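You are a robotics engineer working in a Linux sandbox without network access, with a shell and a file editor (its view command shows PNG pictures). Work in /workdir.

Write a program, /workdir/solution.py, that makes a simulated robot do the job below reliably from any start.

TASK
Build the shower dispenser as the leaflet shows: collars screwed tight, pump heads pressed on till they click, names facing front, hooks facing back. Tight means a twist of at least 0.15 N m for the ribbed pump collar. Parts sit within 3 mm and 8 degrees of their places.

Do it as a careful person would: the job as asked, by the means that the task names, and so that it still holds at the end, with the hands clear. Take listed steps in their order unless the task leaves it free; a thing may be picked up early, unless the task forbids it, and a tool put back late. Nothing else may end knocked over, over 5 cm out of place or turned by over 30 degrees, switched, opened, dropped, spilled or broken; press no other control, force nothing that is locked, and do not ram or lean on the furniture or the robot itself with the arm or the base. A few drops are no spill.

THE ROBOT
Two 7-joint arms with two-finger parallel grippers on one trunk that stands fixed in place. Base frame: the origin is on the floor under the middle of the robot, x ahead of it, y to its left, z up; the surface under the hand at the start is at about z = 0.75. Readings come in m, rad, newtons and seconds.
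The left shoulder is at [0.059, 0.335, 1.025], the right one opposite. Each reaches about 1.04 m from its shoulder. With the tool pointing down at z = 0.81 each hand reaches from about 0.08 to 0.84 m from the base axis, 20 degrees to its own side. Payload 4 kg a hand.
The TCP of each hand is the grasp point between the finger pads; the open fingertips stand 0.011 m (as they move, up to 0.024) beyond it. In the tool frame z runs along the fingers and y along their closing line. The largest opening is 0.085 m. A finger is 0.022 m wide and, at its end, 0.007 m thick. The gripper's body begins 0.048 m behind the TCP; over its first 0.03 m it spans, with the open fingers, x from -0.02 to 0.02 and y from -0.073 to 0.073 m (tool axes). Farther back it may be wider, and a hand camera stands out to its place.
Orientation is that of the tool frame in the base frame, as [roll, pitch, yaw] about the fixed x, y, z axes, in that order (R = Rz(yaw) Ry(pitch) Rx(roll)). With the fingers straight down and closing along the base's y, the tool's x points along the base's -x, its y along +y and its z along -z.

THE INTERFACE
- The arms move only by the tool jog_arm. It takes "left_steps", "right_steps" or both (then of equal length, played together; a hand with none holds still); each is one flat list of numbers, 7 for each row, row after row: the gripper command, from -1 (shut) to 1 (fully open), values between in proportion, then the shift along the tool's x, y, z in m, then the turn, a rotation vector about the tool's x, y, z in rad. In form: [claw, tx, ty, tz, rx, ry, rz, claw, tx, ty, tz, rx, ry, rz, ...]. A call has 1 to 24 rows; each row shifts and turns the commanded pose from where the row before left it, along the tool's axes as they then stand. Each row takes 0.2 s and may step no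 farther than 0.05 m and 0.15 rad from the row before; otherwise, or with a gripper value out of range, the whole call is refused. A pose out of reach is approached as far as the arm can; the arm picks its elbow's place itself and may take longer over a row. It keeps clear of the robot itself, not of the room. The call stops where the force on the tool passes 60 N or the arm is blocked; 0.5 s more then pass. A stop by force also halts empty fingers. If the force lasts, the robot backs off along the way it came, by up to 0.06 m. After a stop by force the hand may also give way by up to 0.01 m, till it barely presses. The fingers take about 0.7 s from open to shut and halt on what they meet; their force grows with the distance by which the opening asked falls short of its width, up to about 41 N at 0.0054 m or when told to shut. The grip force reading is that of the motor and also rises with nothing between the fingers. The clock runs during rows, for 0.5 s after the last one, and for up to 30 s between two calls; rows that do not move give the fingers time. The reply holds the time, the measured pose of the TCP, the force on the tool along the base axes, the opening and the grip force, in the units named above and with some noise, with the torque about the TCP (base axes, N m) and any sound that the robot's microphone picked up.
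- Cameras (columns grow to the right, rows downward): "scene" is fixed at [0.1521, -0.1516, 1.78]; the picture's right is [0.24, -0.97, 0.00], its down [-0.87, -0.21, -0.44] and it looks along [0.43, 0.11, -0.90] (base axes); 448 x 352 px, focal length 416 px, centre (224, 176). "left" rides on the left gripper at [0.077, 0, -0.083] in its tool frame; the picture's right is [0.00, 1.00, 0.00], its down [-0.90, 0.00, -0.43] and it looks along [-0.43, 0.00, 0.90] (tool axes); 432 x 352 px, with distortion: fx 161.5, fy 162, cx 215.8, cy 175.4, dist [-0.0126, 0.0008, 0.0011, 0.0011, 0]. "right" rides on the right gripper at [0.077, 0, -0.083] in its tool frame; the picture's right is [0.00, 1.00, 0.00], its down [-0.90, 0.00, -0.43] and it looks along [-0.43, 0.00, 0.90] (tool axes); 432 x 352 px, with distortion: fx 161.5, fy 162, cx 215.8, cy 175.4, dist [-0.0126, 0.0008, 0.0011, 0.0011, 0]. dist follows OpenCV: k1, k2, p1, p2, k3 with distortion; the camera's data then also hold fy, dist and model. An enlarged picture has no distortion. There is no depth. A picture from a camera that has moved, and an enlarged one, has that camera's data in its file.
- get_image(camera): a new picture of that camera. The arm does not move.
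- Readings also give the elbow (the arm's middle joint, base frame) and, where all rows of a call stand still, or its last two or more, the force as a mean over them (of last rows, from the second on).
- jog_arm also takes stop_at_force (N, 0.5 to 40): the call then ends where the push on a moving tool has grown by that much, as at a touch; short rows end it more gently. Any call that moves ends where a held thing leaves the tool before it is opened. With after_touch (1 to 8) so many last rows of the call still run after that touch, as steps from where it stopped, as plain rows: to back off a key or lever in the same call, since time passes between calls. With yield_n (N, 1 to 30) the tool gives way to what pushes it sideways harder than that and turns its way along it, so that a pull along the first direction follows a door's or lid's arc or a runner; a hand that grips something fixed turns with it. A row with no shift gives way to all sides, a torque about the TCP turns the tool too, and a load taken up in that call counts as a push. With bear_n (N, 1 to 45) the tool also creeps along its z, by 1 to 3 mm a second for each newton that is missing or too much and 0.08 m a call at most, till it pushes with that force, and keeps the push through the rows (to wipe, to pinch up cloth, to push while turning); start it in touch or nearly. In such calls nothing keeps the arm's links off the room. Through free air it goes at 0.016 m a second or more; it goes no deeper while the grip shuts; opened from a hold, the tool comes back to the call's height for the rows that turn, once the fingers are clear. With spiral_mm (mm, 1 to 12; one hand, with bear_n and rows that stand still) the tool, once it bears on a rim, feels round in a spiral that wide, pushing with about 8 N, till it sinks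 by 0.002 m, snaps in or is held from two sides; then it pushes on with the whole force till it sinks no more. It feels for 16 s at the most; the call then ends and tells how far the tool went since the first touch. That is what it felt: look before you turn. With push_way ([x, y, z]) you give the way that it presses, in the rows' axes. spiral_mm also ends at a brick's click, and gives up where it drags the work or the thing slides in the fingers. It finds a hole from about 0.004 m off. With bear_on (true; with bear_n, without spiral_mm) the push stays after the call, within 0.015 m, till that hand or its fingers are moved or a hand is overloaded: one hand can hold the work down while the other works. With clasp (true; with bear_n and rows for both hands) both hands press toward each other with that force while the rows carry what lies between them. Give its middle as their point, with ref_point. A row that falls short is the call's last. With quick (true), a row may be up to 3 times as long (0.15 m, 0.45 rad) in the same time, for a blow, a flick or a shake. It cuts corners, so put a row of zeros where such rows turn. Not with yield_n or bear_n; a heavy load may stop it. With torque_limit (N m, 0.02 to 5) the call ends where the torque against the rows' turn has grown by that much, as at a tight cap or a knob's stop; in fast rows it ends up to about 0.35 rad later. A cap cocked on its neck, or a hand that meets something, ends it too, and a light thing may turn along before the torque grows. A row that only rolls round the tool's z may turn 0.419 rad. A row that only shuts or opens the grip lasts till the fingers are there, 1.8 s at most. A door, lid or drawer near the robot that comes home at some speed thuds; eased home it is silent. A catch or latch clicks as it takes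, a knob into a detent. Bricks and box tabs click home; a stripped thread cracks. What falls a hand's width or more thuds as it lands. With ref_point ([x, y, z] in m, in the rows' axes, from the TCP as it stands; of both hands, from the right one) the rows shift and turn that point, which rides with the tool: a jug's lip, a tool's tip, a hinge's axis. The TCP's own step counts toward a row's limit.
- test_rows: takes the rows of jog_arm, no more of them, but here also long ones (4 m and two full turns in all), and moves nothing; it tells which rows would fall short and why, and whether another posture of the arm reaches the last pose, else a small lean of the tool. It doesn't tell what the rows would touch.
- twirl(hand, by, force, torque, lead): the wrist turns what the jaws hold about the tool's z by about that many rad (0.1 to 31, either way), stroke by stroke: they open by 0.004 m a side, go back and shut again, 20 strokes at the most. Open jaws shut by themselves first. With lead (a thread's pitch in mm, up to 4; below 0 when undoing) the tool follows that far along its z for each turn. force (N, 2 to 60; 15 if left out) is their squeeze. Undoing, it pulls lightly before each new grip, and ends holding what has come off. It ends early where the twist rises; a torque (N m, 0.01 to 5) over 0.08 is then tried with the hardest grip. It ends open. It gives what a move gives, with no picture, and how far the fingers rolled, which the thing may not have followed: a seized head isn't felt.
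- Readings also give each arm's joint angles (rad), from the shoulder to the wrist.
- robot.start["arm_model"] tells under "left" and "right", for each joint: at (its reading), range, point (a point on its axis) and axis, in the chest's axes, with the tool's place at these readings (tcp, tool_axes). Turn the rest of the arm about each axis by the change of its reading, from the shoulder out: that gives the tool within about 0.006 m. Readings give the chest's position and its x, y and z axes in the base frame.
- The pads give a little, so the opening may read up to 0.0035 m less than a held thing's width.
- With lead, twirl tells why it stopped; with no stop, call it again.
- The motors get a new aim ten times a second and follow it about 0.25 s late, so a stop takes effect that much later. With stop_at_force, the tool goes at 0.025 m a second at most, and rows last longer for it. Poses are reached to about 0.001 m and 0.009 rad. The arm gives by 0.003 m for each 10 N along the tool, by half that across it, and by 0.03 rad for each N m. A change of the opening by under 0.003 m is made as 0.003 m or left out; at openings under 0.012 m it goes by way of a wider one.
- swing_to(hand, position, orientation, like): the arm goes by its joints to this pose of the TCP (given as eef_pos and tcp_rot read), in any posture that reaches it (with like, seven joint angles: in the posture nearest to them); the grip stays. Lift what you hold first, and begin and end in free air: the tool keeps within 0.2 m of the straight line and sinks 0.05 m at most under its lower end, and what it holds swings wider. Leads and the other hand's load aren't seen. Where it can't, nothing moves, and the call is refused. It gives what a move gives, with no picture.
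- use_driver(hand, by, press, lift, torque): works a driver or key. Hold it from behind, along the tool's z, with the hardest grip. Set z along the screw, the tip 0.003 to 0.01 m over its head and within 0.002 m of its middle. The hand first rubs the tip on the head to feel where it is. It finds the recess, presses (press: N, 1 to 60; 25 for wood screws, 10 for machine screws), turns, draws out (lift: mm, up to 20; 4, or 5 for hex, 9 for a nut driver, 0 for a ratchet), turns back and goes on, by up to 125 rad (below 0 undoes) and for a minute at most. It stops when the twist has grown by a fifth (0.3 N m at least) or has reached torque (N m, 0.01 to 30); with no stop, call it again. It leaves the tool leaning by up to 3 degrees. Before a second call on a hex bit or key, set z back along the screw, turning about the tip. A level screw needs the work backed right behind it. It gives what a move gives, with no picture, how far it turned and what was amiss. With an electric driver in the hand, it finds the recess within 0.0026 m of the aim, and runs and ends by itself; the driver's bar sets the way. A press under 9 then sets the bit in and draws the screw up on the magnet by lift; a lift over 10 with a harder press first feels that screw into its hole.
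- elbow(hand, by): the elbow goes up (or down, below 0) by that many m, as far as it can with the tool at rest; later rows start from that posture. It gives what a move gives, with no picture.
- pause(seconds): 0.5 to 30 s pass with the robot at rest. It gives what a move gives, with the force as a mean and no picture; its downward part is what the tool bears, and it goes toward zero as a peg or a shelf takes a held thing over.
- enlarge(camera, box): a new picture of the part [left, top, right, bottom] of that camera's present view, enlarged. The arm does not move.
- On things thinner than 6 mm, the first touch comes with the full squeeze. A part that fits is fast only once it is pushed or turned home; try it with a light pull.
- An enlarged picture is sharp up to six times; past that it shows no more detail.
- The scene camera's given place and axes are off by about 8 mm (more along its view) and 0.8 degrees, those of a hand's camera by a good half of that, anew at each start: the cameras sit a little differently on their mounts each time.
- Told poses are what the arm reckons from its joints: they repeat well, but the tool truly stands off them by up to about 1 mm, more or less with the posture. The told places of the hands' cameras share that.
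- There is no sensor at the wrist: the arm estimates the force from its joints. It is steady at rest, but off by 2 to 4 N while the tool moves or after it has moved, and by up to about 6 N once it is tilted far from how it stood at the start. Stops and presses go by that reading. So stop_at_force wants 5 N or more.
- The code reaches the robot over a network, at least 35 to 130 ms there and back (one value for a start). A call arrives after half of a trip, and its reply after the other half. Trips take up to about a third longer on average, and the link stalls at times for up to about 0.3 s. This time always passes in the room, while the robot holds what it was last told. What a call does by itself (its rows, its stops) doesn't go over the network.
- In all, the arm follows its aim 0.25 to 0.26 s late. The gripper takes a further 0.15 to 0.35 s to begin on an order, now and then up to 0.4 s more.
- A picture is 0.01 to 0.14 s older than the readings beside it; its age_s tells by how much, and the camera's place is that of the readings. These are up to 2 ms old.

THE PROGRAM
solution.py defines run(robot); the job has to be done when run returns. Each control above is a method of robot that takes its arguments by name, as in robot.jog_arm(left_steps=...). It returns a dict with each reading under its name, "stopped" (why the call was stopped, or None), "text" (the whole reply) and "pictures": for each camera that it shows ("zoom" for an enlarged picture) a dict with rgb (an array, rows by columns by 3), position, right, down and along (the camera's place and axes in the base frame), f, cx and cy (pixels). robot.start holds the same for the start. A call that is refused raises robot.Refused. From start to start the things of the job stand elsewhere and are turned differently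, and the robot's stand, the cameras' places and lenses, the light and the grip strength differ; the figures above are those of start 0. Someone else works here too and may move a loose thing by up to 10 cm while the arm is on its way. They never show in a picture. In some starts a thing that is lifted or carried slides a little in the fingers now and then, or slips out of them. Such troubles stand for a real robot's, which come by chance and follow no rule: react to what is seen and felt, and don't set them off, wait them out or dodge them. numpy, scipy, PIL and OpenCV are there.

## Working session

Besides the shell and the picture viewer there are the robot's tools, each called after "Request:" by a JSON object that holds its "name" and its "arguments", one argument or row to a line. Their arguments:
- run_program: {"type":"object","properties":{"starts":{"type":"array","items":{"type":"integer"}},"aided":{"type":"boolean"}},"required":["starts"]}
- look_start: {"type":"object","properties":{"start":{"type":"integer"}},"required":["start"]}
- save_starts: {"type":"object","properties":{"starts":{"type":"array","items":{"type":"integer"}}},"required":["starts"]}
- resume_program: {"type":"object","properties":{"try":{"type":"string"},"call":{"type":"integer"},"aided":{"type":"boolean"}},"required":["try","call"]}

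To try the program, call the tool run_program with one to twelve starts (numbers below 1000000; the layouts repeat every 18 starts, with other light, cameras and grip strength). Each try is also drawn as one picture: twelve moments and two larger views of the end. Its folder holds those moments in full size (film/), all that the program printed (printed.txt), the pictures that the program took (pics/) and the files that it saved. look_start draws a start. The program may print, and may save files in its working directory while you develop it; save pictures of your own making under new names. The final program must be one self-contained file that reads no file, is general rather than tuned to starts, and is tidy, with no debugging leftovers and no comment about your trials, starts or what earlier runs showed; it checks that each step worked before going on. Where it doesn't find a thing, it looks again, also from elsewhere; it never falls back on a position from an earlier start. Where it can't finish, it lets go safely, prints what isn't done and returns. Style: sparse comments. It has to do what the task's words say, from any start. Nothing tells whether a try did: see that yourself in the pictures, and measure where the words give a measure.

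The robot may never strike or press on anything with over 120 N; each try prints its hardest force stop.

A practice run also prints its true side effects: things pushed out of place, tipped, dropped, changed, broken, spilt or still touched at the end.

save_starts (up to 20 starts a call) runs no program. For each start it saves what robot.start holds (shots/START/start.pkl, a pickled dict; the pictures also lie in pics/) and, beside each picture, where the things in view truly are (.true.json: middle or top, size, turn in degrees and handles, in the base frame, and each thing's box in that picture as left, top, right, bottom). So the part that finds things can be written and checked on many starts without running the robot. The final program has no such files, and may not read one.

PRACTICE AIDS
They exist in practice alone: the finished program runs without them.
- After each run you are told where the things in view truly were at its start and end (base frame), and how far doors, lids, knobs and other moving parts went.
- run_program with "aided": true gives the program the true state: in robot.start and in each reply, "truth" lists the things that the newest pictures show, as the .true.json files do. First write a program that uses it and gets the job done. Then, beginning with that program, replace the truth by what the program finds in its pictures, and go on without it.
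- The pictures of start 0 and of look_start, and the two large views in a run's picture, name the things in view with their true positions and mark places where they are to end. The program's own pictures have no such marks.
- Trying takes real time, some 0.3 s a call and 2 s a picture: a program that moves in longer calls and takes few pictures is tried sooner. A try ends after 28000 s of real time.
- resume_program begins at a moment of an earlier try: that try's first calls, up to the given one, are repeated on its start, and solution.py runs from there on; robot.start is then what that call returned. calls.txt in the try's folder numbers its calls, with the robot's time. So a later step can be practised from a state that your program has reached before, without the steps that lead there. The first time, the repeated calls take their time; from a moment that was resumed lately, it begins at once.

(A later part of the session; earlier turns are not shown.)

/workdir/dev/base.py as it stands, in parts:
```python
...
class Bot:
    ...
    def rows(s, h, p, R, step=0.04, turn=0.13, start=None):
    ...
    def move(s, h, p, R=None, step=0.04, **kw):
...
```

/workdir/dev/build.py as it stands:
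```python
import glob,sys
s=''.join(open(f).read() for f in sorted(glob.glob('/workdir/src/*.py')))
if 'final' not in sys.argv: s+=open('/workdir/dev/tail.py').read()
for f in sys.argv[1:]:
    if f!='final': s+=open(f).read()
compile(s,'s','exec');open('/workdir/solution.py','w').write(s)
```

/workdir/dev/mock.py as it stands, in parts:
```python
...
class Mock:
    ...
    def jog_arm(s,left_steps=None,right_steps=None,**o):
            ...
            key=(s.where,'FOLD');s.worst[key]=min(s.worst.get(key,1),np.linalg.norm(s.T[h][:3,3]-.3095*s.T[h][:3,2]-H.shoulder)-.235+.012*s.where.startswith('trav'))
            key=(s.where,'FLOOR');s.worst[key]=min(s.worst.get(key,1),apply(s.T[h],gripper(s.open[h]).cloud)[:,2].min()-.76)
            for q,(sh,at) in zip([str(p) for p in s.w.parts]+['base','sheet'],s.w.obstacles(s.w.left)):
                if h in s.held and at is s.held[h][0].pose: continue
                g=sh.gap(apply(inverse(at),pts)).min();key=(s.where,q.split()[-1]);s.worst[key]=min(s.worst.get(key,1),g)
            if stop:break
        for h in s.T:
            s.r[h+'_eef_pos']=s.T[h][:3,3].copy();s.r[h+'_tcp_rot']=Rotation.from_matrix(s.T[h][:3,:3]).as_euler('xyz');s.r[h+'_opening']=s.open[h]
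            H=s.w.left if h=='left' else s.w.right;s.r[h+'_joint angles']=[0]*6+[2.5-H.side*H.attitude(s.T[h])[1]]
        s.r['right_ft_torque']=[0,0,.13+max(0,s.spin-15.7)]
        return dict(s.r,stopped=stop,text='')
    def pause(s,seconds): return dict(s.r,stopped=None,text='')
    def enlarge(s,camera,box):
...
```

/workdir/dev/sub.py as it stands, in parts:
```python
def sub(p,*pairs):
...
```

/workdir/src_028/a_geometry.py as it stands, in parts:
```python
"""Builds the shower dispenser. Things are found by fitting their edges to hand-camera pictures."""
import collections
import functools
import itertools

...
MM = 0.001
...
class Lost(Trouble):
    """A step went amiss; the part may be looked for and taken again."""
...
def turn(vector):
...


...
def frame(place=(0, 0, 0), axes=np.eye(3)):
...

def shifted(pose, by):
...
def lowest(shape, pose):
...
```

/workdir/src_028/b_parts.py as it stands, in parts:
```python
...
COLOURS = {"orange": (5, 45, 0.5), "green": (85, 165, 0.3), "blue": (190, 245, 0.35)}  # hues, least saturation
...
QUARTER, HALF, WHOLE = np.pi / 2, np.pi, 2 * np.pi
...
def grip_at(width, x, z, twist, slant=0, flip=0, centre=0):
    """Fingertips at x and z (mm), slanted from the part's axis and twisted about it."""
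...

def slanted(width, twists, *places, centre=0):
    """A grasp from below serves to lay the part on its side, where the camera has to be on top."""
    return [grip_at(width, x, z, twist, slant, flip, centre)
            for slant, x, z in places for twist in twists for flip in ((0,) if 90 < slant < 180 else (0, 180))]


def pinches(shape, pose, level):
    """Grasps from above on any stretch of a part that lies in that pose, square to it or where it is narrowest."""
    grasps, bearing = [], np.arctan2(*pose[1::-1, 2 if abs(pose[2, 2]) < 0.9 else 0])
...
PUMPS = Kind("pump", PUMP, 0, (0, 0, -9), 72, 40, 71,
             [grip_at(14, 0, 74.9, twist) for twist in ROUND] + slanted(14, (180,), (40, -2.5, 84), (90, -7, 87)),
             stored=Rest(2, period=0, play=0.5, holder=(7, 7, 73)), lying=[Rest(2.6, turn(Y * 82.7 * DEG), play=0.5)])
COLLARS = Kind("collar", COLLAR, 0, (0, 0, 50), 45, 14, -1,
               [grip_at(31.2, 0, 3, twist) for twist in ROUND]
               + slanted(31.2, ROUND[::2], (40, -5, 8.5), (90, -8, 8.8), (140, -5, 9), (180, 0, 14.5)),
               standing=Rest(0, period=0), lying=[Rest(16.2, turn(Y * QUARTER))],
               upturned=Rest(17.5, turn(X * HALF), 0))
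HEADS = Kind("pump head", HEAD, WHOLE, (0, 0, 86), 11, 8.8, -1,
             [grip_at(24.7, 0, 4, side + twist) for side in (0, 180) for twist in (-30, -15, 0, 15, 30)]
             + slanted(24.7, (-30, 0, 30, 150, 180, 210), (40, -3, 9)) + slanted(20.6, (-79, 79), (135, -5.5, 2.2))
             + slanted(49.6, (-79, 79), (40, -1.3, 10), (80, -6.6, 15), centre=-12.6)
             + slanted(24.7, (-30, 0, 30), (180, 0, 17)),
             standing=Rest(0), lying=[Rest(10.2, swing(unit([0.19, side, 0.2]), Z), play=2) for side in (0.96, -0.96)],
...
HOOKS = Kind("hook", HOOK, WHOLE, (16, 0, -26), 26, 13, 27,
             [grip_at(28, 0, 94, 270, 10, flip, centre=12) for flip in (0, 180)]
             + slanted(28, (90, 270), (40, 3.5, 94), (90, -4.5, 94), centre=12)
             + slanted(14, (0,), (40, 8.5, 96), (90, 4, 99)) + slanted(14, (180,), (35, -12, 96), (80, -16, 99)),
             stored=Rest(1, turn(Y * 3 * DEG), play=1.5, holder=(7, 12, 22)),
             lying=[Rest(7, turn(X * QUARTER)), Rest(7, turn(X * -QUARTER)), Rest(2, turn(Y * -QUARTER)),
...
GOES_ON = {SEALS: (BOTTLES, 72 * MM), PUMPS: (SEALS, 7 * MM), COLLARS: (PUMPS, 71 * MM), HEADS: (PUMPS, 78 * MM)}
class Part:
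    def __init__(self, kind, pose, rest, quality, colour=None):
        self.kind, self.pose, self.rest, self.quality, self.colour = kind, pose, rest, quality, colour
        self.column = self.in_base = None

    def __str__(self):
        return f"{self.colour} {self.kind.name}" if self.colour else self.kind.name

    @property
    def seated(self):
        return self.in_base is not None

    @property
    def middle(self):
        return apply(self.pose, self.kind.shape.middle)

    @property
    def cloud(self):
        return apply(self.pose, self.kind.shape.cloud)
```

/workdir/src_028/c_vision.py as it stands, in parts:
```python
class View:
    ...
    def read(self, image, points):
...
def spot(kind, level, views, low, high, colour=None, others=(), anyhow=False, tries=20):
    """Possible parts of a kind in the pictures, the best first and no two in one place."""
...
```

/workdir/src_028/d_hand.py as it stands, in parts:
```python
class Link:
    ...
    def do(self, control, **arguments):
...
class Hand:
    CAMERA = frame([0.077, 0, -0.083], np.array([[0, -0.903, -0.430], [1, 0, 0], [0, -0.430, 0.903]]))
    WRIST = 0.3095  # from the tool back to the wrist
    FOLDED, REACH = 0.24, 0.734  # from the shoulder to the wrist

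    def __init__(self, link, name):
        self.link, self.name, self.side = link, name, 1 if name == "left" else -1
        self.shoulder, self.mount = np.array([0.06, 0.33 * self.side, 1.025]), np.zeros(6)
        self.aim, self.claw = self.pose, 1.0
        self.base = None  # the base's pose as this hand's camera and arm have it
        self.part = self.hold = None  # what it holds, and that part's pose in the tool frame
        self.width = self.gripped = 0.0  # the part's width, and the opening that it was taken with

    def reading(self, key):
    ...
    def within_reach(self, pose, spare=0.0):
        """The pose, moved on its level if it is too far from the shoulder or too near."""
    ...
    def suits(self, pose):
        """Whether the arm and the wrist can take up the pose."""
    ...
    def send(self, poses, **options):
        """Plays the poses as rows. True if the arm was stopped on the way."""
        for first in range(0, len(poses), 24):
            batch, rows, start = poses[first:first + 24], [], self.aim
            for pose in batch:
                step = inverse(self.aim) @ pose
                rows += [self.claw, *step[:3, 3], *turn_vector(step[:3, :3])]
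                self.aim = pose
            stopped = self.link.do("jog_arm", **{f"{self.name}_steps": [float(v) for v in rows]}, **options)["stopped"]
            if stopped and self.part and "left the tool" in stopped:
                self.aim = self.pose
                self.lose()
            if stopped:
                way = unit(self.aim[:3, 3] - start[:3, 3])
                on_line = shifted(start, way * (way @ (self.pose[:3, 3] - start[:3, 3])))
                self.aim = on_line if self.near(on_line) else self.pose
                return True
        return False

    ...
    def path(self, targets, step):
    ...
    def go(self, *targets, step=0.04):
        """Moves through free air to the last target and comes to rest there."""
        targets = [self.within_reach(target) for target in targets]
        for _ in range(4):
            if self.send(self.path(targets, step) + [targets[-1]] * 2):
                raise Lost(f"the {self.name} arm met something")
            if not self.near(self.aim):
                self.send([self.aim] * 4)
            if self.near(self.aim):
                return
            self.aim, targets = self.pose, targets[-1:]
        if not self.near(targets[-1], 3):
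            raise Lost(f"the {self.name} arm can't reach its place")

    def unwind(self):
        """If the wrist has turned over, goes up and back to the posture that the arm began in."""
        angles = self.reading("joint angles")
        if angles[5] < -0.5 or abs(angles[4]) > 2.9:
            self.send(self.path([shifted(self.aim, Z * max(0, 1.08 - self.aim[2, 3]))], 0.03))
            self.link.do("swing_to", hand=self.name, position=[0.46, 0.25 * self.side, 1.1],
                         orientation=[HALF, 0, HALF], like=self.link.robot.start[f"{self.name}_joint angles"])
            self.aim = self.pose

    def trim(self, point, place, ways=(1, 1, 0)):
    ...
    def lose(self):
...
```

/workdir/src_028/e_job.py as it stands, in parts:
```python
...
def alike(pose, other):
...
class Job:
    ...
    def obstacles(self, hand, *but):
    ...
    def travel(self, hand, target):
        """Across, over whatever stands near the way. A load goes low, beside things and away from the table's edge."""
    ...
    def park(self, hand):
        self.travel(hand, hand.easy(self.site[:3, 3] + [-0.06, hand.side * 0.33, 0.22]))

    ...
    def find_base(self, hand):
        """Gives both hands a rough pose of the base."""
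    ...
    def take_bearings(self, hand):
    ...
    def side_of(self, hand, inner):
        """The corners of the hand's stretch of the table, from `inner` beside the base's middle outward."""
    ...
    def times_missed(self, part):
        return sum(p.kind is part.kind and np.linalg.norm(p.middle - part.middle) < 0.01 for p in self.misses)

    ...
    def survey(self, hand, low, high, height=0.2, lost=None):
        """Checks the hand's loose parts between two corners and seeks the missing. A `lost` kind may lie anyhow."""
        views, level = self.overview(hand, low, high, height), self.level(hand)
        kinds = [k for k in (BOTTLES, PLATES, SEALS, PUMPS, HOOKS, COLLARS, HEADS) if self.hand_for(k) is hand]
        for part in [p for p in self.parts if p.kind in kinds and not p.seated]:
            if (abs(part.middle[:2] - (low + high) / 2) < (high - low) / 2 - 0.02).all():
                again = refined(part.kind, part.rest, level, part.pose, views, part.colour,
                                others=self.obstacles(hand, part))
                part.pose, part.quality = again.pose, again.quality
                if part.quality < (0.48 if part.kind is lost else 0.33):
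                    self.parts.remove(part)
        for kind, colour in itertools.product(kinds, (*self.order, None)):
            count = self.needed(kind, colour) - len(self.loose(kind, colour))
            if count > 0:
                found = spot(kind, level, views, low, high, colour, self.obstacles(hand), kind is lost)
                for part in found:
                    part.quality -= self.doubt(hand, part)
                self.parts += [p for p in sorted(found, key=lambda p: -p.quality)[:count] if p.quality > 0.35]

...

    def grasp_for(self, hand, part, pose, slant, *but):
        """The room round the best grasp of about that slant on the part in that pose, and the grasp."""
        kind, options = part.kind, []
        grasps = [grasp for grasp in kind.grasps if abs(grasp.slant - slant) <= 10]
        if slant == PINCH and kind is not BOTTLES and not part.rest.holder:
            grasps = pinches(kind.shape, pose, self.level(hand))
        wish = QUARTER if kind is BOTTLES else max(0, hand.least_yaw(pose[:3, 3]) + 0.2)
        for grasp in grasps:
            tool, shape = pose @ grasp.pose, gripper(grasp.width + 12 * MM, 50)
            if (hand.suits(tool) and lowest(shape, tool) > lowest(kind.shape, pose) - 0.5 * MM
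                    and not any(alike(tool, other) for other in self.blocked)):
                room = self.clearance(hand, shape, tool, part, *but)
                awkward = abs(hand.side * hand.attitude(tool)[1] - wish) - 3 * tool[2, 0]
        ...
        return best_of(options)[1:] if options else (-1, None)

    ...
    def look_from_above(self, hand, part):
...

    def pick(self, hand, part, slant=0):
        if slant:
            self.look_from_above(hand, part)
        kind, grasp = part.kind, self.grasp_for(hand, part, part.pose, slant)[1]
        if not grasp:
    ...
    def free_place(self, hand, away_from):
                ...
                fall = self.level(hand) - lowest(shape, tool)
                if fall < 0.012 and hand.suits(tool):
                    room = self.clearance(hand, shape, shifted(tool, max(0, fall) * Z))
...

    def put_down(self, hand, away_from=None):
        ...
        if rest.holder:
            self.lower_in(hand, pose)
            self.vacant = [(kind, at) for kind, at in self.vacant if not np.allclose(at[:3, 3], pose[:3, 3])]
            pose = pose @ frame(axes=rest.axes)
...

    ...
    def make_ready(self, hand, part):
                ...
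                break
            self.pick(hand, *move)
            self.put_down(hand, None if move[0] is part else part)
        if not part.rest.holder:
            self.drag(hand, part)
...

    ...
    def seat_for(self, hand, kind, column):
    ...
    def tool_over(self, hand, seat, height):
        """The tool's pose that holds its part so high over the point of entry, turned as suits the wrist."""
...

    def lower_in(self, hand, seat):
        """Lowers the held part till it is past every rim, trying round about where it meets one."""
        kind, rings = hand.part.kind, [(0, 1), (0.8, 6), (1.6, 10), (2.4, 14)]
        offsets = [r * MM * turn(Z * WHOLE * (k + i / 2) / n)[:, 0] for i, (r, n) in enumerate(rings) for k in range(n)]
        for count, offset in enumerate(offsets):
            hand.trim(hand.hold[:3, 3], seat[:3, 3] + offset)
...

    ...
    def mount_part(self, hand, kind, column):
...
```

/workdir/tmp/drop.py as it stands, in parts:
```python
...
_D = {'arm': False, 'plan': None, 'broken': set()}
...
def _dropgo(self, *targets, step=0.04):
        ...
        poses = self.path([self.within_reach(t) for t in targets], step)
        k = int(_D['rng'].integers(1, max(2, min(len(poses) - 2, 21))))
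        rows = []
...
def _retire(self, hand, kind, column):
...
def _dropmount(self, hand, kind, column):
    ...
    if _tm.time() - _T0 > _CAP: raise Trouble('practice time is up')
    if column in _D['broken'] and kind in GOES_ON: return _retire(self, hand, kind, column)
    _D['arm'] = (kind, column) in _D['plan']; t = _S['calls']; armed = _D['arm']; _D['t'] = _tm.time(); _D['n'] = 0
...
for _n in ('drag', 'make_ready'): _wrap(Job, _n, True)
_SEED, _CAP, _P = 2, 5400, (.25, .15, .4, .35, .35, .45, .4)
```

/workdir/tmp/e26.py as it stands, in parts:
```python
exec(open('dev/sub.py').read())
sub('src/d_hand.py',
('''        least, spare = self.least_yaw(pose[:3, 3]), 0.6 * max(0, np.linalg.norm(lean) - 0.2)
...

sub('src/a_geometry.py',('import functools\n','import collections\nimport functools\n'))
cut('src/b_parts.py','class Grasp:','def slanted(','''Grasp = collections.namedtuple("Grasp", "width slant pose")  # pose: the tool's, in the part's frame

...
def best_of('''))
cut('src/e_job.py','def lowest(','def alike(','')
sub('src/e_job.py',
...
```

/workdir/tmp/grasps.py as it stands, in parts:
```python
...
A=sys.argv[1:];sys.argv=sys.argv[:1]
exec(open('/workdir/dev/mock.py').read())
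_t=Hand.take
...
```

```bash
cd /workdir; python3 - <<'E'
exec(open('dev/sub.py').read())
sub('src/d_hand.py',
('''    FOLDED, REACH = 0.24, 0.734  # from the shoulder to the wrist
''','''    FOLDED, REACH = 0.24, 0.734  # from the shoulder to the wrist
    POSTURE = [-0.4, 0.45, -0.9, 1.4, 0.35, 1.5, 2.55]  # joint angles that leave room to work all round
'''),
('''        self.aim, self.claw = self.pose, 1.0
''','''        self.aim, self.claw = self.pose, 1.0
        self.cramped = abs(np.subtract(self.reading("joint angles"), self.POSTURE)).max() > 1
'''),
('''        """Plays the poses as rows. True if the arm was stopped on the way."""''','''        """Plays the poses as rows. True if the arm was stopped or fell short on the way."""'''),
('''            stopped = self.link.do("jog_arm", **{f"{self.name}_steps": [float(v) for v in rows]}, **options)["stopped"]
            if stopped and self.part and "left the tool" in stopped:
                self.aim = self.pose
                self.lose()
            if stopped:
''','''            reply = self.link.do("jog_arm", **{f"{self.name}_steps": [float(v) for v in rows]}, **options)
            if self.part and "left the tool" in (reply["stopped"] or ""):
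                self.aim = self.pose
                self.lose()
            if "out of reach" in reply["text"]:
                self.aim, self.cramped = self.pose, True
                return True
            if reply["stopped"]:
'''),
('''raise Lost(f"the {self.name} arm met something")''','''raise Lost(f"the {self.name} arm is held up")'''),
('''        """If the wrist has turned over, goes up and back to the posture that the arm began in."""
        angles = self.reading("joint angles")
        if angles[5] < -0.5 or abs(angles[4]) > 2.9:
            self.send(self.path([shifted(self.aim, Z * max(0, 1.08 - self.aim[2, 3]))], 0.03))
            self.link.do("swing_to", hand=self.name, position=[0.46, 0.25 * self.side, 1.1],
                         orientation=[HALF, 0, HALF], like=self.link.robot.start[f"{self.name}_joint angles"])
            self.aim = self.pose
''','''        """If the arm is cramped or its wrist has turned over, goes up and swings into a better posture."""
        angles = self.reading("joint angles")
        if self.cramped or angles[5] < -0.5 or abs(angles[4]) > 2.9:
            rises = np.linspace(0, max(0, 1.08 - self.aim[2, 3]), 12)
            self.send([self.within_reach(shifted(self.aim, rise * Z)) for rise in rises])
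            with contextlib.suppress(self.link.robot.Refused):
                self.link.do("swing_to", hand=self.name, position=[0.46, 0.25 * self.side, 1.1],
                             orientation=[HALF, 0, HALF], like=self.POSTURE)
            self.aim, self.cramped = self.pose, False
'''))
sub('src/a_geometry.py',('import collections\n','import collections\nimport contextlib\n'))
sub('src/b_parts.py',
('''def slanted(width, twists, *places, centre=0):
    """A grasp from below serves to lay the part on its side, where the camera has to be on top."""
    return [grip_at(width, x, z, twist, slant, flip, centre)
            for slant, x, z in places for twist in twists for flip in ((0,) if 90 < slant < 180 else (0, 180))]
''','''def slanted(width, twists, *places, centre=0):
    """Grasps at (slant, x, z), with the camera on either side if it can be.

    From below a part is laid on its side, so the camera has to end on top. A long part seen end on hides its foot.
    """
    return [grip_at(width, x, z, twist, slant, flip, centre) for slant, x, z in places for twist in twists
            for flip in ((0,) if 90 < slant < 180 else (180,) if slant < 60 and z > 60 else (0, 180))]
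'''))
sub('src/e_job.py',
('hand.side * 0.33, 0.22]','hand.side * 0.42, 0.22]'),
('''                found = spot(kind, level, views, low, high, colour, self.obstacles(hand), kind is lost)
''','''                found = [p for p in spot(kind, level, views, low, high, colour, self.obstacles(hand), kind is lost)
                         if not any(p.matches(known) for known in self.parts)]
'''),
('''        return sum(p.kind is part.kind and np.linalg.norm(p.middle - part.middle) < 0.01 for p in self.misses)''',
'''        return sum(part.matches(missed) for missed in self.misses)'''),
('''    def pick(self, hand, part, slant=0):
        if slant:
            self.look_from_above(hand, part)
        kind, grasp''','''    def pick(self, hand, part, slant=0):
        kind, grasp'''),
('''            self.pick(hand, *move)
            self.put_down(hand, None if move[0] is part else part)
''','''            thing, slant = move
            self.look_from_above(hand, thing)
            if self.grasp_for(hand, thing, thing.pose, slant)[0] > -2 * MM:
                self.pick(hand, thing, slant)
                self.put_down(hand, None if thing is part else part)
'''),
('''                if fall < 0.012 and hand.suits(tool):''','''                if fall < 0.012 and self.can_reach(hand, tool):'''),
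('''            if (hand.suits(tool) and lowest(shape, tool) > lowest(kind.shape, pose) - 0.5 * MM
                    and not any(alike(tool, other) for other in self.blocked)):
''','''            if self.can_reach(hand, tool) and lowest(shape, tool) > lowest(kind.shape, pose) - 0.5 * MM:
'''),
('''    def grasp_for(self''','''    def can_reach(self, hand, tool):
        return hand.suits(tool) and not any(alike(tool, other) for other in self.blocked)

    def grasp_for(self'''),
('''            self.lower_in(hand, pose)
            self.vacant''','''            self.blocked.append(tool)  # till it has gone in
            self.lower_in(hand, pose, 6)
            self.blocked.pop()
            self.vacant'''),
('''    def lower_in(self, hand, seat):
        """Lowers the held part till it is past every rim, trying round about where it meets one."""
        kind, rings = hand.part.kind, [(0, 1), (0.8, 6), (1.6, 10), (2.4, 14)]
        offsets = [r * MM * turn(Z * WHOLE * (k + i / 2) / n)[:, 0] for i, (r, n) in enumerate(rings) for k in range(n)]
''','''    def lower_in(self, hand, seat, rings=4):
        """Lowers the held part till it is past every rim, trying in rings round the seat where it meets one."""
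        kind, counts = hand.part.kind, [1, *range(6, 4 * rings, 4)]
        offsets = [0.8 * MM * i * turn(Z * WHOLE * (k + i / 2) / n)[:, 0] for i, n in enumerate(counts) for k in range(n)]
'''))
sub('src/b_parts.py',('''    @property
    def seated(self):''','''    def matches(self, other):
        return self.kind is other.kind and np.linalg.norm(self.middle - other.middle) < 0.01

    @property
    def seated(self):'''))
E
awk 'length>120{print FILENAME": "FNR}' src/*.py; cat dev/plan_test.py | head -40; grep -n "def sub" -A8 dev/sub.py
```

```text
src/e_job.py: 557
# true layouts for offline checks
exec(open('/workdir/dev/lib.py').read())
import json,time
class Rob:
    def __init__(s,n): s.start=pickle.load(open(f'/workdir/shots/{n}/start.pkl','rb'))
def scene(n):
    T={}
    for f in glob.glob(f'/workdir/shots/{n}/pics/*.true.json'):
        for t in json.load(open(f))['things']: T[(t['name'],tuple(t['centre']))]=t
    by=[t['centre'][1] for t in T.values() if t['name']=='orange name plate'][0]-.18
    j=Job(Rob(n));j.site=j.left.base=j.right.base=frame([.541,by,.794])
    for t in T.values():
        if 'bottle' in t['name']:
            rest=BOTTLES.lying[0] if t['tilt']>80 else BOTTLES.standing
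            A=turn(Z*t['yaw']*DEG)@rest.axes
            j.parts.append(Part(BOTTLES,frame(t['centre']-A@[0,0,.043],A),rest,1,t['name'].split()[0]))
    for c,y in (('orange',.18),('blue',.26),('green',.34)):
        j.parts+=[Part(PLATES,frame([.455,by+y,.762]),PLATES.stored,1,c),Part(SEALS,frame([.535,by+y,.77]),SEALS.stored,1)]
    for y in (.19,.27,.35):
        j.parts+=[Part(k,frame([x,by-y,z]),k.rests(False)[0],1) for k,x,z in((PUMPS,.44,.762),(HEADS,.52,.76),(COLLARS,.59,.76))]
    j.parts+=[Part(HOOKS,frame([.665,by-y,.761],turn(Y*3*DEG)),HOOKS.stored,1) for y in (.23,.31)]
    return j
1:def sub(p,*pairs):
2-    p='/workdir/'+p;s=open(p).read()
3-    for a,b in pairs:
4-        assert s.count(a)==1,(p,a,s.count(a))
5-        s=s.replace(a,b)
6-    open(p,'w').write(s)
7-def cut(p,a,b,new):
8-    "replace from the start of a up to the start of b (None = end)"
9-    p='/workdir/'+p;s=open(p).read();assert s.count(a)==1,(a,s.count(a));i=s.index(a);k=len(s) if b is None else s.index(b,i+1)
```

```bash
cd /workdir; python3 - <<'E'
exec(open('dev/sub.py').read())
sub('src/e_job.py',
('''        kind, counts = hand.part.kind, [1, *range(6, 4 * rings, 4)]
        offsets = [0.8 * MM * i * turn(Z * WHOLE * (k + i / 2) / n)[:, 0] for i, n in enumerate(counts) for k in range(n)]
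''','''        kind, counts = hand.part.kind, enumerate([1, *range(6, 4 * rings, 4)])
        offsets = [0.8 * MM * i * turn(Z * WHOLE * (k + i / 2) / n)[:, 0] for i, n in counts for k in range(n)]
'''))
sub('dev/mock.py',("s.r[h+'_joint angles']=[0]*6+[","s.r[h+'_joint angles']=Hand.POSTURE[:6]+["),
("    def pause(s,seconds)","""    def swing_to(s,hand,position,orientation,like):
        s.T[hand]=frame(position,Rotation.from_euler('xyz',orientation).as_matrix());return s.jog_arm(**{hand+'_steps':[s.open[hand]/.0425-1]+[0]*6})
    def pause(s,seconds)"""))
E
cat > tmp/posture.py <<'E'

def _b(self):
    np.set_printoptions(precision=2)
    h = self.left
    print('start', np.array(h.reading('joint angles')), h.cramped, self.right.cramped)
    self.find_base(self.right)
    _do = self.link.do
    def do(control, **k):
        try: r = _do(control, **k)
        except Exception as e:
            print('REFUSED', control, e); raise
        if control == 'swing_to': print('swing', r['stopped'], r['clock'], np.array(r['left_joint angles']), np.array(r['left_eef_pos']), r['text'][:200].replace('\n', ' | '))
        return r
    self.link.do = do
    self.park(h); self.park(self.right)
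    print('parked', np.array(h.reading('joint angles')), np.array(self.right.reading('joint angles')))
    self.take_bearings(h)
    print('calibrated', np.array(h.reading('joint angles')))
Job.build = _b
E
python3 dev/build.py tmp/posture.py
```

```text
(no output)
```

Request:
{"name": "run_program", "arguments": {
  "starts": [159,5,5052,12,13],
  "aided": true
}}

```text
start 159: the program ran to its end; ended at 50 s after 24 calls; force stops 0; side effects: none; picture: runs/032_start159/film.png
truly, at the start (base frame, m): orange dispenser bottle middle [0.703, 0.278, 0.803], turned 58.0 degrees; neck seal middle [0.535, 0.315, 0.775], turned -90.0 degrees; dispenser pump middle [0.44, -0.215, 0.814], turned -90.0 degrees; orange name plate middle [0.455, 0.155, 0.78], turned -90.0 degrees; green dispenser bottle middle [0.65, 0.155, 0.803], turned -90.0 degrees; neck seal middle [0.535, 0.235, 0.775], turned -90.0 degrees; dispenser pump middle [0.44, -0.295, 0.814], turned -90.0 degrees; green name plate middle [0.455, 0.315, 0.78], turned -90.0 degrees; blue dispenser bottle middle [0.607, 0.353, 0.803], turned 139.0 degrees; neck seal middle [0.535, 0.155, 0.775], turned -90.0 degrees; dispenser pump middle [0.44, -0.375, 0.814], turned -90.0 degrees; blue name plate middle [0.455, 0.235, 0.78], turned -90.0 degrees; hanging hook middle [0.679, -0.255, 0.814], turned -90.0 degrees; hanging hook middle [0.679, -0.335, 0.814], turned -90.0 degrees; ribbed pump collar middle [0.59, -0.215, 0.769], turned -90.0 degrees; pump head middle [0.507, -0.215, 0.77], turned -90.0 degrees
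truly, at the end (base frame, m): orange dispenser bottle middle [0.703, 0.278, 0.803], turned 58.0 degrees; neck seal middle [0.535, 0.315, 0.775], turned -90.0 degrees; dispenser pump middle [0.44, -0.215, 0.814], turned -90.0 degrees; orange name plate middle [0.455, 0.155, 0.78], turned -90.0 degrees; green dispenser bottle middle [0.65, 0.155, 0.803], turned -90.0 degrees; neck seal middle [0.535, 0.235, 0.775], turned -90.0 degrees; dispenser pump middle [0.44, -0.295, 0.814], turned -90.0 degrees; green name plate middle [0.455, 0.315, 0.78], turned -90.0 degrees; blue dispenser bottle middle [0.607, 0.353, 0.803], turned 139.0 degrees; neck seal middle [0.535, 0.155, 0.775], turned -90.0 degrees; dispenser pump middle [0.44, -0.375, 0.814], turned -90.0 degrees; blue name plate middle [0.455, 0.235, 0.78], turned -90.0 degrees; hanging hook middle [0.679, -0.255, 0.814], turned -90.0 degrees; hanging hook middle [0.679, -0.335, 0.814], turned -90.0 degrees; ribbed pump collar middle [0.59, -0.215, 0.769], turned -90.0 degrees; pump head middle [0.507, -0.215, 0.77], turned -90.0 degrees
start [ 2.43 -0.68  1.63  1.56  0.68  1.54  2.33] True False
swing None 12.2 [-0.45  0.35 -0.95  1.41  0.29  1.53  2.66] [0.46 0.25 1.1 ] clock: 12.2 | left_eef_pos: [0.4597, 0.2495, 1.0998] | left_tcp_rot: [3.136, 0.002, 3.141] | left_contact_force: [-0.3, -0.6, 1.6] | left_ft_torque: [0.1, 0.0, -0.1] | left_opening: 0.0851 | left_grip_force: 0.1 | 
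parked [-0.72  0.44 -0.84  1.56  0.33  1.29  2.77] [-0.85  0.48 -0.89  1.52  0.38  1.32  2.73]
calibrated [ 0.09  0.79 -0.72  1.44  0.55  1.11  2.24]
real 55 cpu 2

start 5: the program ran to its end; ended at 45 s after 22 calls; force stops 0; side effects: none; picture: runs/032_start5/film.png
truly, at the start (base frame, m): orange dispenser bottle middle [0.696, 0.302, 0.803], turned 30.0 degrees; neck seal middle [0.535, 0.365, 0.775], turned -90.0 degrees; dispenser pump middle [0.44, -0.165, 0.814], turned -90.0 degrees; orange name plate middle [0.455, 0.205, 0.78], turned -90.0 degrees; green dispenser bottle middle [0.629, 0.209, 0.803], turned 165.0 degrees; neck seal middle [0.535, 0.285, 0.775], turned -90.0 degrees; dispenser pump middle [0.44, -0.245, 0.814], turned -90.0 degrees; green name plate middle [0.455, 0.365, 0.78], turned -90.0 degrees; blue dispenser bottle middle [0.65, 0.419, 0.803], turned -111.0 degrees; neck seal middle [0.535, 0.205, 0.775], turned -90.0 degrees; dispenser pump middle [0.44, -0.325, 0.814], turned -90.0 degrees; blue name plate middle [0.455, 0.285, 0.78], turned -90.0 degrees; hanging hook middle [0.679, -0.205, 0.814], turned -90.0 degrees; hanging hook middle [0.679, -0.285, 0.814], turned -90.0 degrees; ribbed pump collar middle [0.59, -0.165, 0.769], turned -90.0 degrees; pump head middle [0.507, -0.165, 0.77], turned -90.0 degrees
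truly, at the end (base frame, m): orange dispenser bottle middle [0.696, 0.302, 0.803], turned 30.0 degrees; neck seal middle [0.535, 0.365, 0.775], turned -90.0 degrees; dispenser pump middle [0.44, -0.165, 0.814], turned -90.0 degrees; orange name plate middle [0.455, 0.205, 0.78], turned -90.0 degrees; green dispenser bottle middle [0.629, 0.209, 0.803], turned 165.0 degrees; neck seal middle [0.535, 0.285, 0.775], turned -90.0 degrees; dispenser pump middle [0.44, -0.245, 0.814], turned -90.0 degrees; green name plate middle [0.455, 0.365, 0.78], turned -90.0 degrees; blue dispenser bottle middle [0.65, 0.419, 0.803], turned -111.0 degrees; neck seal middle [0.535, 0.205, 0.775], turned -90.0 degrees; dispenser pump middle [0.44, -0.325, 0.814], turned -90.0 degrees; blue name plate middle [0.455, 0.285, 0.78], turned -90.0 degrees; hanging hook middle [0.679, -0.205, 0.814], turned -90.0 degrees; hanging hook middle [0.679, -0.285, 0.814], turned -90.0 degrees; ribbed pump collar middle [0.59, -0.165, 0.769], turned -90.0 degrees; pump head middle [0.507, -0.165, 0.77], turned -90.0 degrees
start [ 2.34 -0.77  1.31  1.46  0.77  1.83  2.26] True False
swing None 11.9 [-0.45  0.36 -0.95  1.4   0.29  1.53  2.67] [0.46 0.25 1.1 ] clock: 11.9 | left_eef_pos: [0.4604, 0.2499, 1.1] | left_tcp_rot: [-3.141, 0.0, 3.138] | left_contact_force: [-0.1, 0.1, 1.9] | left_ft_torque: [0.03, 0.06, 0.02] | left_opening: 0.0853 | left_grip_force: 0.1 | lef
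parked [-0.8   0.45 -0.79  1.55  0.33  1.28  2.78] [-0.51  0.36 -0.49  1.59  0.18  1.24  2.92]
calibrated [-0.04  0.77 -0.77  1.52  0.58  1.09  2.29]
real 49 cpu 2

start 5052: the program ran to its end; ended at 45 s after 22 calls; force stops 0; side effects: none; picture: runs/032_start5052/film.png
truly, at the start (base frame, m): orange dispenser bottle middle [0.685, 0.483, 0.803], turned -59.0 degrees; neck seal middle [0.535, 0.415, 0.775], turned -90.0 degrees; dispenser pump middle [0.44, -0.115, 0.814], turned -90.0 degrees; orange name plate middle [0.455, 0.255, 0.78], turned -90.0 degrees; green dispenser bottle middle [0.65, 0.255, 0.803], turned -90.0 degrees; neck seal middle [0.535, 0.335, 0.775], turned -90.0 degrees; dispenser pump middle [0.44, -0.195, 0.814], turned -90.0 degrees; green name plate middle [0.455, 0.415, 0.78], turned -90.0 degrees; blue dispenser bottle middle [0.404, 0.46, 0.803], turned -43.0 degrees; neck seal middle [0.535, 0.255, 0.775], turned -90.0 degrees; dispenser pump middle [0.44, -0.275, 0.814], turned -90.0 degrees; blue name plate middle [0.455, 0.335, 0.78], turned -90.0 degrees; hanging hook middle [0.679, -0.155, 0.814], turned -90.0 degrees; hanging hook middle [0.679, -0.235, 0.814], turned -90.0 degrees; ribbed pump collar middle [0.59, -0.115, 0.769], turned -90.0 degrees; pump head middle [0.507, -0.115, 0.77], turned -90.0 degrees
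truly, at the end (base frame, m): orange dispenser bottle middle [0.685, 0.483, 0.803], turned -59.0 degrees; neck seal middle [0.535, 0.415, 0.775], turned -90.0 degrees; dispenser pump middle [0.44, -0.115, 0.814], turned -90.0 degrees; orange name plate middle [0.455, 0.255, 0.78], turned -90.0 degrees; green dispenser bottle middle [0.65, 0.255, 0.803], turned -90.0 degrees; neck seal middle [0.535, 0.335, 0.775], turned -90.0 degrees; dispenser pump middle [0.44, -0.195, 0.814], turned -90.0 degrees; green name plate middle [0.455, 0.415, 0.78], turned -90.0 degrees; blue dispenser bottle middle [0.404, 0.46, 0.803], turned -43.0 degrees; neck seal middle [0.535, 0.255, 0.775], turned -90.0 degrees; dispenser pump middle [0.44, -0.275, 0.814], turned -90.0 degrees; blue name plate middle [0.455, 0.335, 0.78], turned -90.0 degrees; hanging hook middle [0.679, -0.155, 0.814], turned -90.0 degrees; hanging hook middle [0.679, -0.235, 0.814], turned -90.0 degrees; ribbed pump collar middle [0.59, -0.115, 0.769], turned -90.0 degrees; pump head middle [0.507, -0.115, 0.77], turned -90.0 degrees
start [ 1.97 -0.67  1.25  1.62  0.64  1.72  2.46] True False
swing None 11.0 [-0.45  0.35 -0.95  1.4   0.29  1.53  2.67] [0.46 0.25 1.1 ] clock: 11.0 | left_eef_pos: [0.4596, 0.2502, 1.1002] | left_tcp_rot: [3.14, 0.0, -3.141] | left_contact_force: [1.0, 1.2, 2.9] | left_ft_torque: [-0.18, 0.08, 0.11] | left_opening: 0.0851 | left_grip_force: 0.2 | l
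parked [-0.85  0.47 -0.75  1.49  0.33  1.31  2.79] [-0.43  0.35 -0.54  1.59  0.19  1.24  2.9 ]
calibrated [-0.17  0.75 -0.8   1.58  0.59  1.07  2.35]
real 51 cpu 2

start 12: the program ran to its end; ended at 64 s after 24 calls; force stops 0; side effects: none; picture: runs/032_start12/film.png
truly, at the start (base frame, m): orange dispenser bottle middle [0.685, 0.483, 0.803], turned -59.0 degrees; neck seal middle [0.535, 0.415, 0.775], turned -90.0 degrees; dispenser pump middle [0.44, -0.115, 0.814], turned -90.0 degrees; orange name plate middle [0.455, 0.255, 0.78], turned -90.0 degrees; green dispenser bottle middle [0.65, 0.255, 0.803], turned -90.0 degrees; neck seal middle [0.535, 0.335, 0.775], turned -90.0 degrees; dispenser pump middle [0.44, -0.195, 0.814], turned -90.0 degrees; green name plate middle [0.455, 0.415, 0.78], turned -90.0 degrees; blue dispenser bottle middle [0.404, 0.46, 0.803], turned -43.0 degrees; neck seal middle [0.535, 0.255, 0.775], turned -90.0 degrees; dispenser pump middle [0.44, -0.275, 0.814], turned -90.0 degrees; blue name plate middle [0.455, 0.335, 0.78], turned -90.0 degrees; hanging hook middle [0.679, -0.155, 0.814], turned -90.0 degrees; hanging hook middle [0.679, -0.235, 0.814], turned -90.0 degrees; ribbed pump collar middle [0.59, -0.115, 0.769], turned -90.0 degrees; pump head middle [0.507, -0.115, 0.77], turned -90.0 degrees
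truly, at the end (base frame, m): orange dispenser bottle middle [0.685, 0.483, 0.803], turned -59.0 degrees; neck seal middle [0.535, 0.415, 0.775], turned -90.0 degrees; dispenser pump middle [0.44, -0.115, 0.814], turned -90.0 degrees; orange name plate middle [0.455, 0.255, 0.78], turned -90.0 degrees; green dispenser bottle middle [0.65, 0.255, 0.803], turned -90.0 degrees; neck seal middle [0.535, 0.335, 0.775], turned -90.0 degrees; dispenser pump middle [0.44, -0.195, 0.814], turned -90.0 degrees; green name plate middle [0.455, 0.415, 0.78], turned -90.0 degrees; blue dispenser bottle middle [0.404, 0.46, 0.803], turned -43.0 degrees; neck seal middle [0.535, 0.255, 0.775], turned -90.0 degrees; dispenser pump middle [0.44, -0.275, 0.814], turned -90.0 degrees; blue name plate middle [0.455, 0.335, 0.78], turned -90.0 degrees; hanging hook middle [0.679, -0.155, 0.814], turned -90.0 degrees; hanging hook middle [0.679, -0.235, 0.814], turned -90.0 degrees; ribbed pump collar middle [0.59, -0.115, 0.769], turned -90.0 degrees; pump head middle [0.507, -0.115, 0.77], turned -90.0 degrees
start [ 0.26  0.34  0.65  1.62 -0.22  1.25 -2.71] True True
swing None 20.8 [-0.45  0.36 -0.94  1.4   0.29  1.53  2.67] [0.46 0.25 1.1 ] clock: 20.8 | left_eef_pos: [0.4602, 0.2501, 1.0996] | left_tcp_rot: [3.14, -0.002, 3.14] | left_contact_force: [-0.3, -0.7, -0.2] | left_ft_torque: [0.24, 0.05, 0.1] | left_opening: 0.0852 | left_grip_force: 0.0
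swing None 31.1 [-0.88  0.48 -0.76  1.48  0.33  1.32  2.79] [0.48 0.5  1.01] clock: 31.1 | left_eef_pos: [0.4807, 0.5035, 1.0136] | left_tcp_rot: [-3.137, 0.0, -2.69] | left_contact_force: [-1.8, -1.4, 0.6] | left_ft_torque: [0.17, -0.28, 0.02] | left_opening: 0.0852 | left_grip_force: 0.
parked [-0.88  0.48 -0.76  1.48  0.33  1.32  2.79] [-0.62  0.43 -0.89  1.59  0.35  1.29  2.75]
calibrated [-0.18  0.75 -0.81  1.58  0.6   1.07  2.34]
real 65 cpu 2

start 13: the program ran to its end; ended at 56 s after 24 calls; force stops 0; side effects: none; picture: runs/032_start13/film.png
truly, at the start (base frame, m): orange dispenser bottle middle [0.409, 0.355, 0.803], turned 168.0 degrees; neck seal middle [0.535, 0.365, 0.775], turned -90.0 degrees; dispenser pump middle [0.44, -0.165, 0.814], turned -90.0 degrees; orange name plate middle [0.455, 0.205, 0.78], turned -90.0 degrees; green dispenser bottle middle [0.65, 0.205, 0.803], turned -90.0 degrees; neck seal middle [0.535, 0.285, 0.775], turned -90.0 degrees; dispenser pump middle [0.44, -0.245, 0.814], turned -90.0 degrees; green name plate middle [0.455, 0.365, 0.78], turned -90.0 degrees; blue dispenser bottle middle [0.634, 0.425, 0.803], turned 88.0 degrees; neck seal middle [0.535, 0.205, 0.775], turned -90.0 degrees; dispenser pump middle [0.44, -0.325, 0.814], turned -90.0 degrees; blue name plate middle [0.455, 0.285, 0.78], turned -90.0 degrees; hanging hook middle [0.679, -0.205, 0.814], turned -90.0 degrees; hanging hook middle [0.679, -0.285, 0.814], turned -90.0 degrees; ribbed pump collar middle [0.59, -0.165, 0.769], turned -90.0 degrees; pump head middle [0.507, -0.165, 0.77], turned -90.0 degrees
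truly, at the end (base frame, m): orange dispenser bottle middle [0.409, 0.355, 0.803], turned 168.0 degrees; neck seal middle [0.535, 0.365, 0.775], turned -90.0 degrees; dispenser pump middle [0.44, -0.165, 0.814], turned -90.0 degrees; orange name plate middle [0.455, 0.205, 0.78], turned -90.0 degrees; green dispenser bottle middle [0.65, 0.205, 0.803], turned -90.0 degrees; neck seal middle [0.535, 0.285, 0.775], turned -90.0 degrees; dispenser pump middle [0.44, -0.245, 0.814], turned -90.0 degrees; green name plate middle [0.455, 0.365, 0.78], turned -90.0 degrees; blue dispenser bottle middle [0.634, 0.425, 0.803], turned 88.0 degrees; neck seal middle [0.535, 0.205, 0.775], turned -90.0 degrees; dispenser pump middle [0.44, -0.325, 0.814], turned -90.0 degrees; blue name plate middle [0.455, 0.285, 0.78], turned -90.0 degrees; hanging hook middle [0.679, -0.205, 0.814], turned -90.0 degrees; hanging hook middle [0.679, -0.285, 0.814], turned -90.0 degrees; ribbed pump collar middle [0.59, -0.165, 0.769], turned -90.0 degrees; pump head middle [0.507, -0.165, 0.77], turned -90.0 degrees
start [ 0.76  0.51  1.28  1.6  -0.49  1.4  -2.57] True False
swing None 20.0 [-0.44  0.35 -0.93  1.4   0.28  1.53  2.67] [0.46 0.25 1.1 ] clock: 20.0 | left_eef_pos: [0.4594, 0.2495, 1.0998] | left_tcp_rot: [3.136, -0.002, -3.14] | left_contact_force: [-0.7, 1.9, 0.8] | left_ft_torque: [-0.43, -0.09, -0.08] | left_opening: 0.0851 | left_grip_force:
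parked [-0.81  0.45 -0.81  1.53  0.33  1.3   2.78] [-0.58  0.38 -0.59  1.56  0.21  1.27  2.88]
calibrated [-0.04  0.77 -0.77  1.51  0.58  1.09  2.27]
real 59 cpu 3
```

```bash
cd /workdir; cat runs/0{16,17,19,20,24,27,28}_*/printed.txt | grep -i "Looking again\|Stopped" | sed 's/orange \|green \|blue //; s/Not done.*//' | sort | uniq -c | sort -rn; echo; grep -h -B0 "left the tool" runs/0{16,17,19,20,24,27,28}_*/log.txt | sed 's/.*stopped in \(row [0-9]*\).*/\1/' | sort -k2 -n | uniq -c | tr '\n' ';'; ls -d runs/0{16,17,19,20,24,27,28}_* | wc -l;  for f in runs/0{16,17,19,20,24,27,28}_*; do grep -A1 "left the tool" $f/log.txt | grep -o "the [a-z ]* has slipped\|the [a-z ]*left the" | tr '\n' ';' | sed "s|^|$f |;s|$|\n|"; done
```

```text
     31 Looking again, as no pump head is found.
     21 Looking again, as the neck seal isn't where it was.
     21 Looking again, as no pump is found.
     18 Looking again, as the neck seal has slipped out.
     11 Looking again, as the neck seal isn't gripped.
     11 Looking again, as the hook isn't where it was.
      9 Looking again, as the pump head isn't in its seat.
      9 Looking again, as no collar is found.
      7 Looking again, as the pump isn't in its seat.
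      7 Looking again, as the bottle isn't where it was.
      6 Looking again, as the hook doesn't go in.
      6 Looking again, as the collar isn't gripped.
      5 Looking again, as the pump head isn't where it was.
      5 Looking again, as the neck seal isn't in its seat.
      5 Looking again, as the collar isn't where it was.
      5 Looking again, as the bottle has slipped out.
      5 Looking again, as no name plate is found.
      4 Looking again, as the hook isn't in its seat.
      4 Looking again, as the collar has slipped out.
      4 Looking again, as no bottle is found.
      3 Looking again, as the pump head has slipped out.
      3 Looking again, as the name plate isn't where it was.
      3 Looking again, as the left arm can't reach its place.
      2 Stopped, as a pump head can't be fitted. 
      2 Looking again, as the pump head isn't gripped.
      2 Looking again, as the pump has slipped out.
      2 Looking again, as the hook can't be got at.
      2 Looking again, as something is in the way to the pump head.
      1 Stopped, as the left camera can't be calibrated. 
      1 Stopped, as the collar isn't gripped. 
      1 Stopped, as the base isn't seen well enough. 
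      1 Stopped, as a neck seal can't be fitted. 
      1 Stopped, as a hook can't be fitted. 
      1 Stopped, as a collar can't be fitted. 
      1 Stopped, as a bottle can't be fitted. 
      1 Looking again, as the right arm met something.
      1 Looking again, as the neck seal doesn't go in.
      1 Looking again, as the name plate has slipped out.
      1 Looking again, as the hook has slipped out.
      1 Looking again, as the collar has fallen off its seat.
      1 Looking again, as the bottle doesn't go in.
      1 Looking again, as no neck seal is found.

     28 --;      1 row 3;      2 row 4;      3 row 5;      2 row 6;      2 row 7;      2 row 8;      3 row 9;      1 row 10;      5 row 11;      2 row 13;      1 row 14;      1 row 15;      1 row 16;      1 row 18;      2 row 22;66
runs/016_start38 the held thing left the;
runs/016_start41 the held thing left the;the held thing left the;the held thing left the;
runs/016_start42 the held thing left the;
runs/016_start50 the held thing left the;the held thing left the;
runs/017_start38 the held thing left the;the neck seal has slipped;the held thing left the;the collar has slipped;
runs/017_start50 the held thing left the;the blue bottle has slipped;the held thing left the;the blue bottle has slipped;
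runs/019_start41 the held thing left the;the pump head has slipped;
runs/019_start60 the held thing left the;the green bottle has slipped;
runs/020_start111 the held thing left the;the collar has slipped;
runs/024_start139 the held thing left the;the collar has slipped;the held thing left the;the hook has slipped;
runs/027_start148 the held thing left the;the blue bottle has slipped;the held thing left the;the pump has slipped;
runs/027_start149 the held thing left the;the blue name plate has slipped;
runs/027_start152 the held thing left the;the blue bottle has slipped;the held thing left the;the hook has slipped;
runs/028_start144 the held thing left the;the pump head has slipped;the held thing left the;the pump head has slipped;
runs/028_start148 the held thing left the;the collar has slipped;
runs/028_start154 the held thing left the;the collar has slipped;
runs/028_start158 the held thing left the;the neck seal has slipped;the held thing left the;the hook has slipped;
runs/028_start168 the held thing left the;the neck seal has slipped;the held thing left the;the pump has slipped;
```

```bash
cd /workdir; python3 dev/build.py; (OMP_NUM_THREADS=1 timeout 560 python3 dev/recover.py hook 0 12 > tmp/rh.txt 2>&1 &) ; OMP_NUM_THREADS=1 timeout 560 python3 dev/recover.py pump 0 12; sleep 20; cat tmp/rh.txt
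```

```text
pump 0 ok downs 2 drags 0 looks 1 9s  
pump 1 ok downs 2 drags 0 looks 1 4s  
pump 2 ok downs 2 drags 0 looks 1 4s  
pump 3 ok downs 1 drags 0 looks 1 3s  
pump 4 ok downs 2 drags 0 looks 1 12s  
pump 5 ok downs 2 drags 0 looks 1 8s  
pump 6 ok downs 2 drags 0 looks 1 13s  
pump 7 ok downs 2 drags 0 looks 1 13s  
pump 8 ok downs 2 drags 0 looks 1 12s  
pump 9 ok downs 2 drags 0 looks 1 11s  
pump 10 ok downs 2 drags 0 looks 1 9s  
pump 11 ok downs 3 drags 0 looks 1 15s  
hook 0 ok downs 2 drags 0 looks 1 3s  
hook 1 ok downs 2 drags 0 looks 1 3s  
hook 2 ok downs 2 drags 0 looks 1 4s  
hook 3 ok downs 1 drags 0 looks 1 2s  
hook 4 ok downs 2 drags 0 looks 1 3s  
hook 5 ok downs 1 drags 0 looks 1 1s  
hook 6 ok downs 1 drags 0 looks 1 1s  
hook 7 ok downs 1 drags 0 looks 1 1s  
hook 8 ok downs 2 drags 0 looks 1 4s  
hook 9 ok downs 2 drags 0 looks 1 3s  
hook 10 ok downs 1 drags 0 looks 1 2s  
hook 11 ok downs 2 drags 0 looks 1 4s  
```

```bash
cd /workdir; python3 - <<'E'
s=open('tmp/drop.py').read()
s=s.replace("_SEED, _CAP, _P = 2, 5400, (.25, .15, .4, .35, .35, .45, .4)","_SEED, _CAP, _P = 5, 3000, (0, 0, 0, 1, 0, 0, 1)")
s=s.replace("if column in _D['broken'] and kind in GOES_ON: return _retire(self, hand, kind, column)","")
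s=s.replace("min(len(poses) - 2, 21)","min(len(poses) - 2, 21)")
s+='''
GOES_ON.pop(PUMPS)
_put = Job.put
def _quickput(self, hand, column):
    part = hand.part
    if part.kind is not PUMPS: return _put(self, hand, column)
    if _D['arm']:
        self.travel(hand, self.tool_over(hand, self.seat_for(hand, PUMPS, column), 0.028))
    self.put_down(hand)
    part.kind = _cp.copy(PUMPS)
    return True
Job.put = _quickput
def _b(self):
    left, right = self.left, self.right
    self.find_base(right); self.park(left); self.take_bearings(right)
    self.order = tuple(COLOURS)
    self.steps = [(PUMPS, 1), (PUMPS, 0), (HOOKS, 1), (HOOKS, -1), (PUMPS, -1)] + [(k, c) for k in (COLLARS, HEADS) for c in (1, 0, -1)]
    self.survey(right, *self.side_of(right, 0.11))
    while self.steps[0][0] is not COLLARS:
        self.mount_part(right, *self.steps[0]); del self.steps[0]
    self.park(right)
Job.build = _b
'''
open('tmp/drop2.py','w').write(s)
E
python3 dev/build.py tmp/drop2.py; cp -r src src_029
```

```text
(no output)
```

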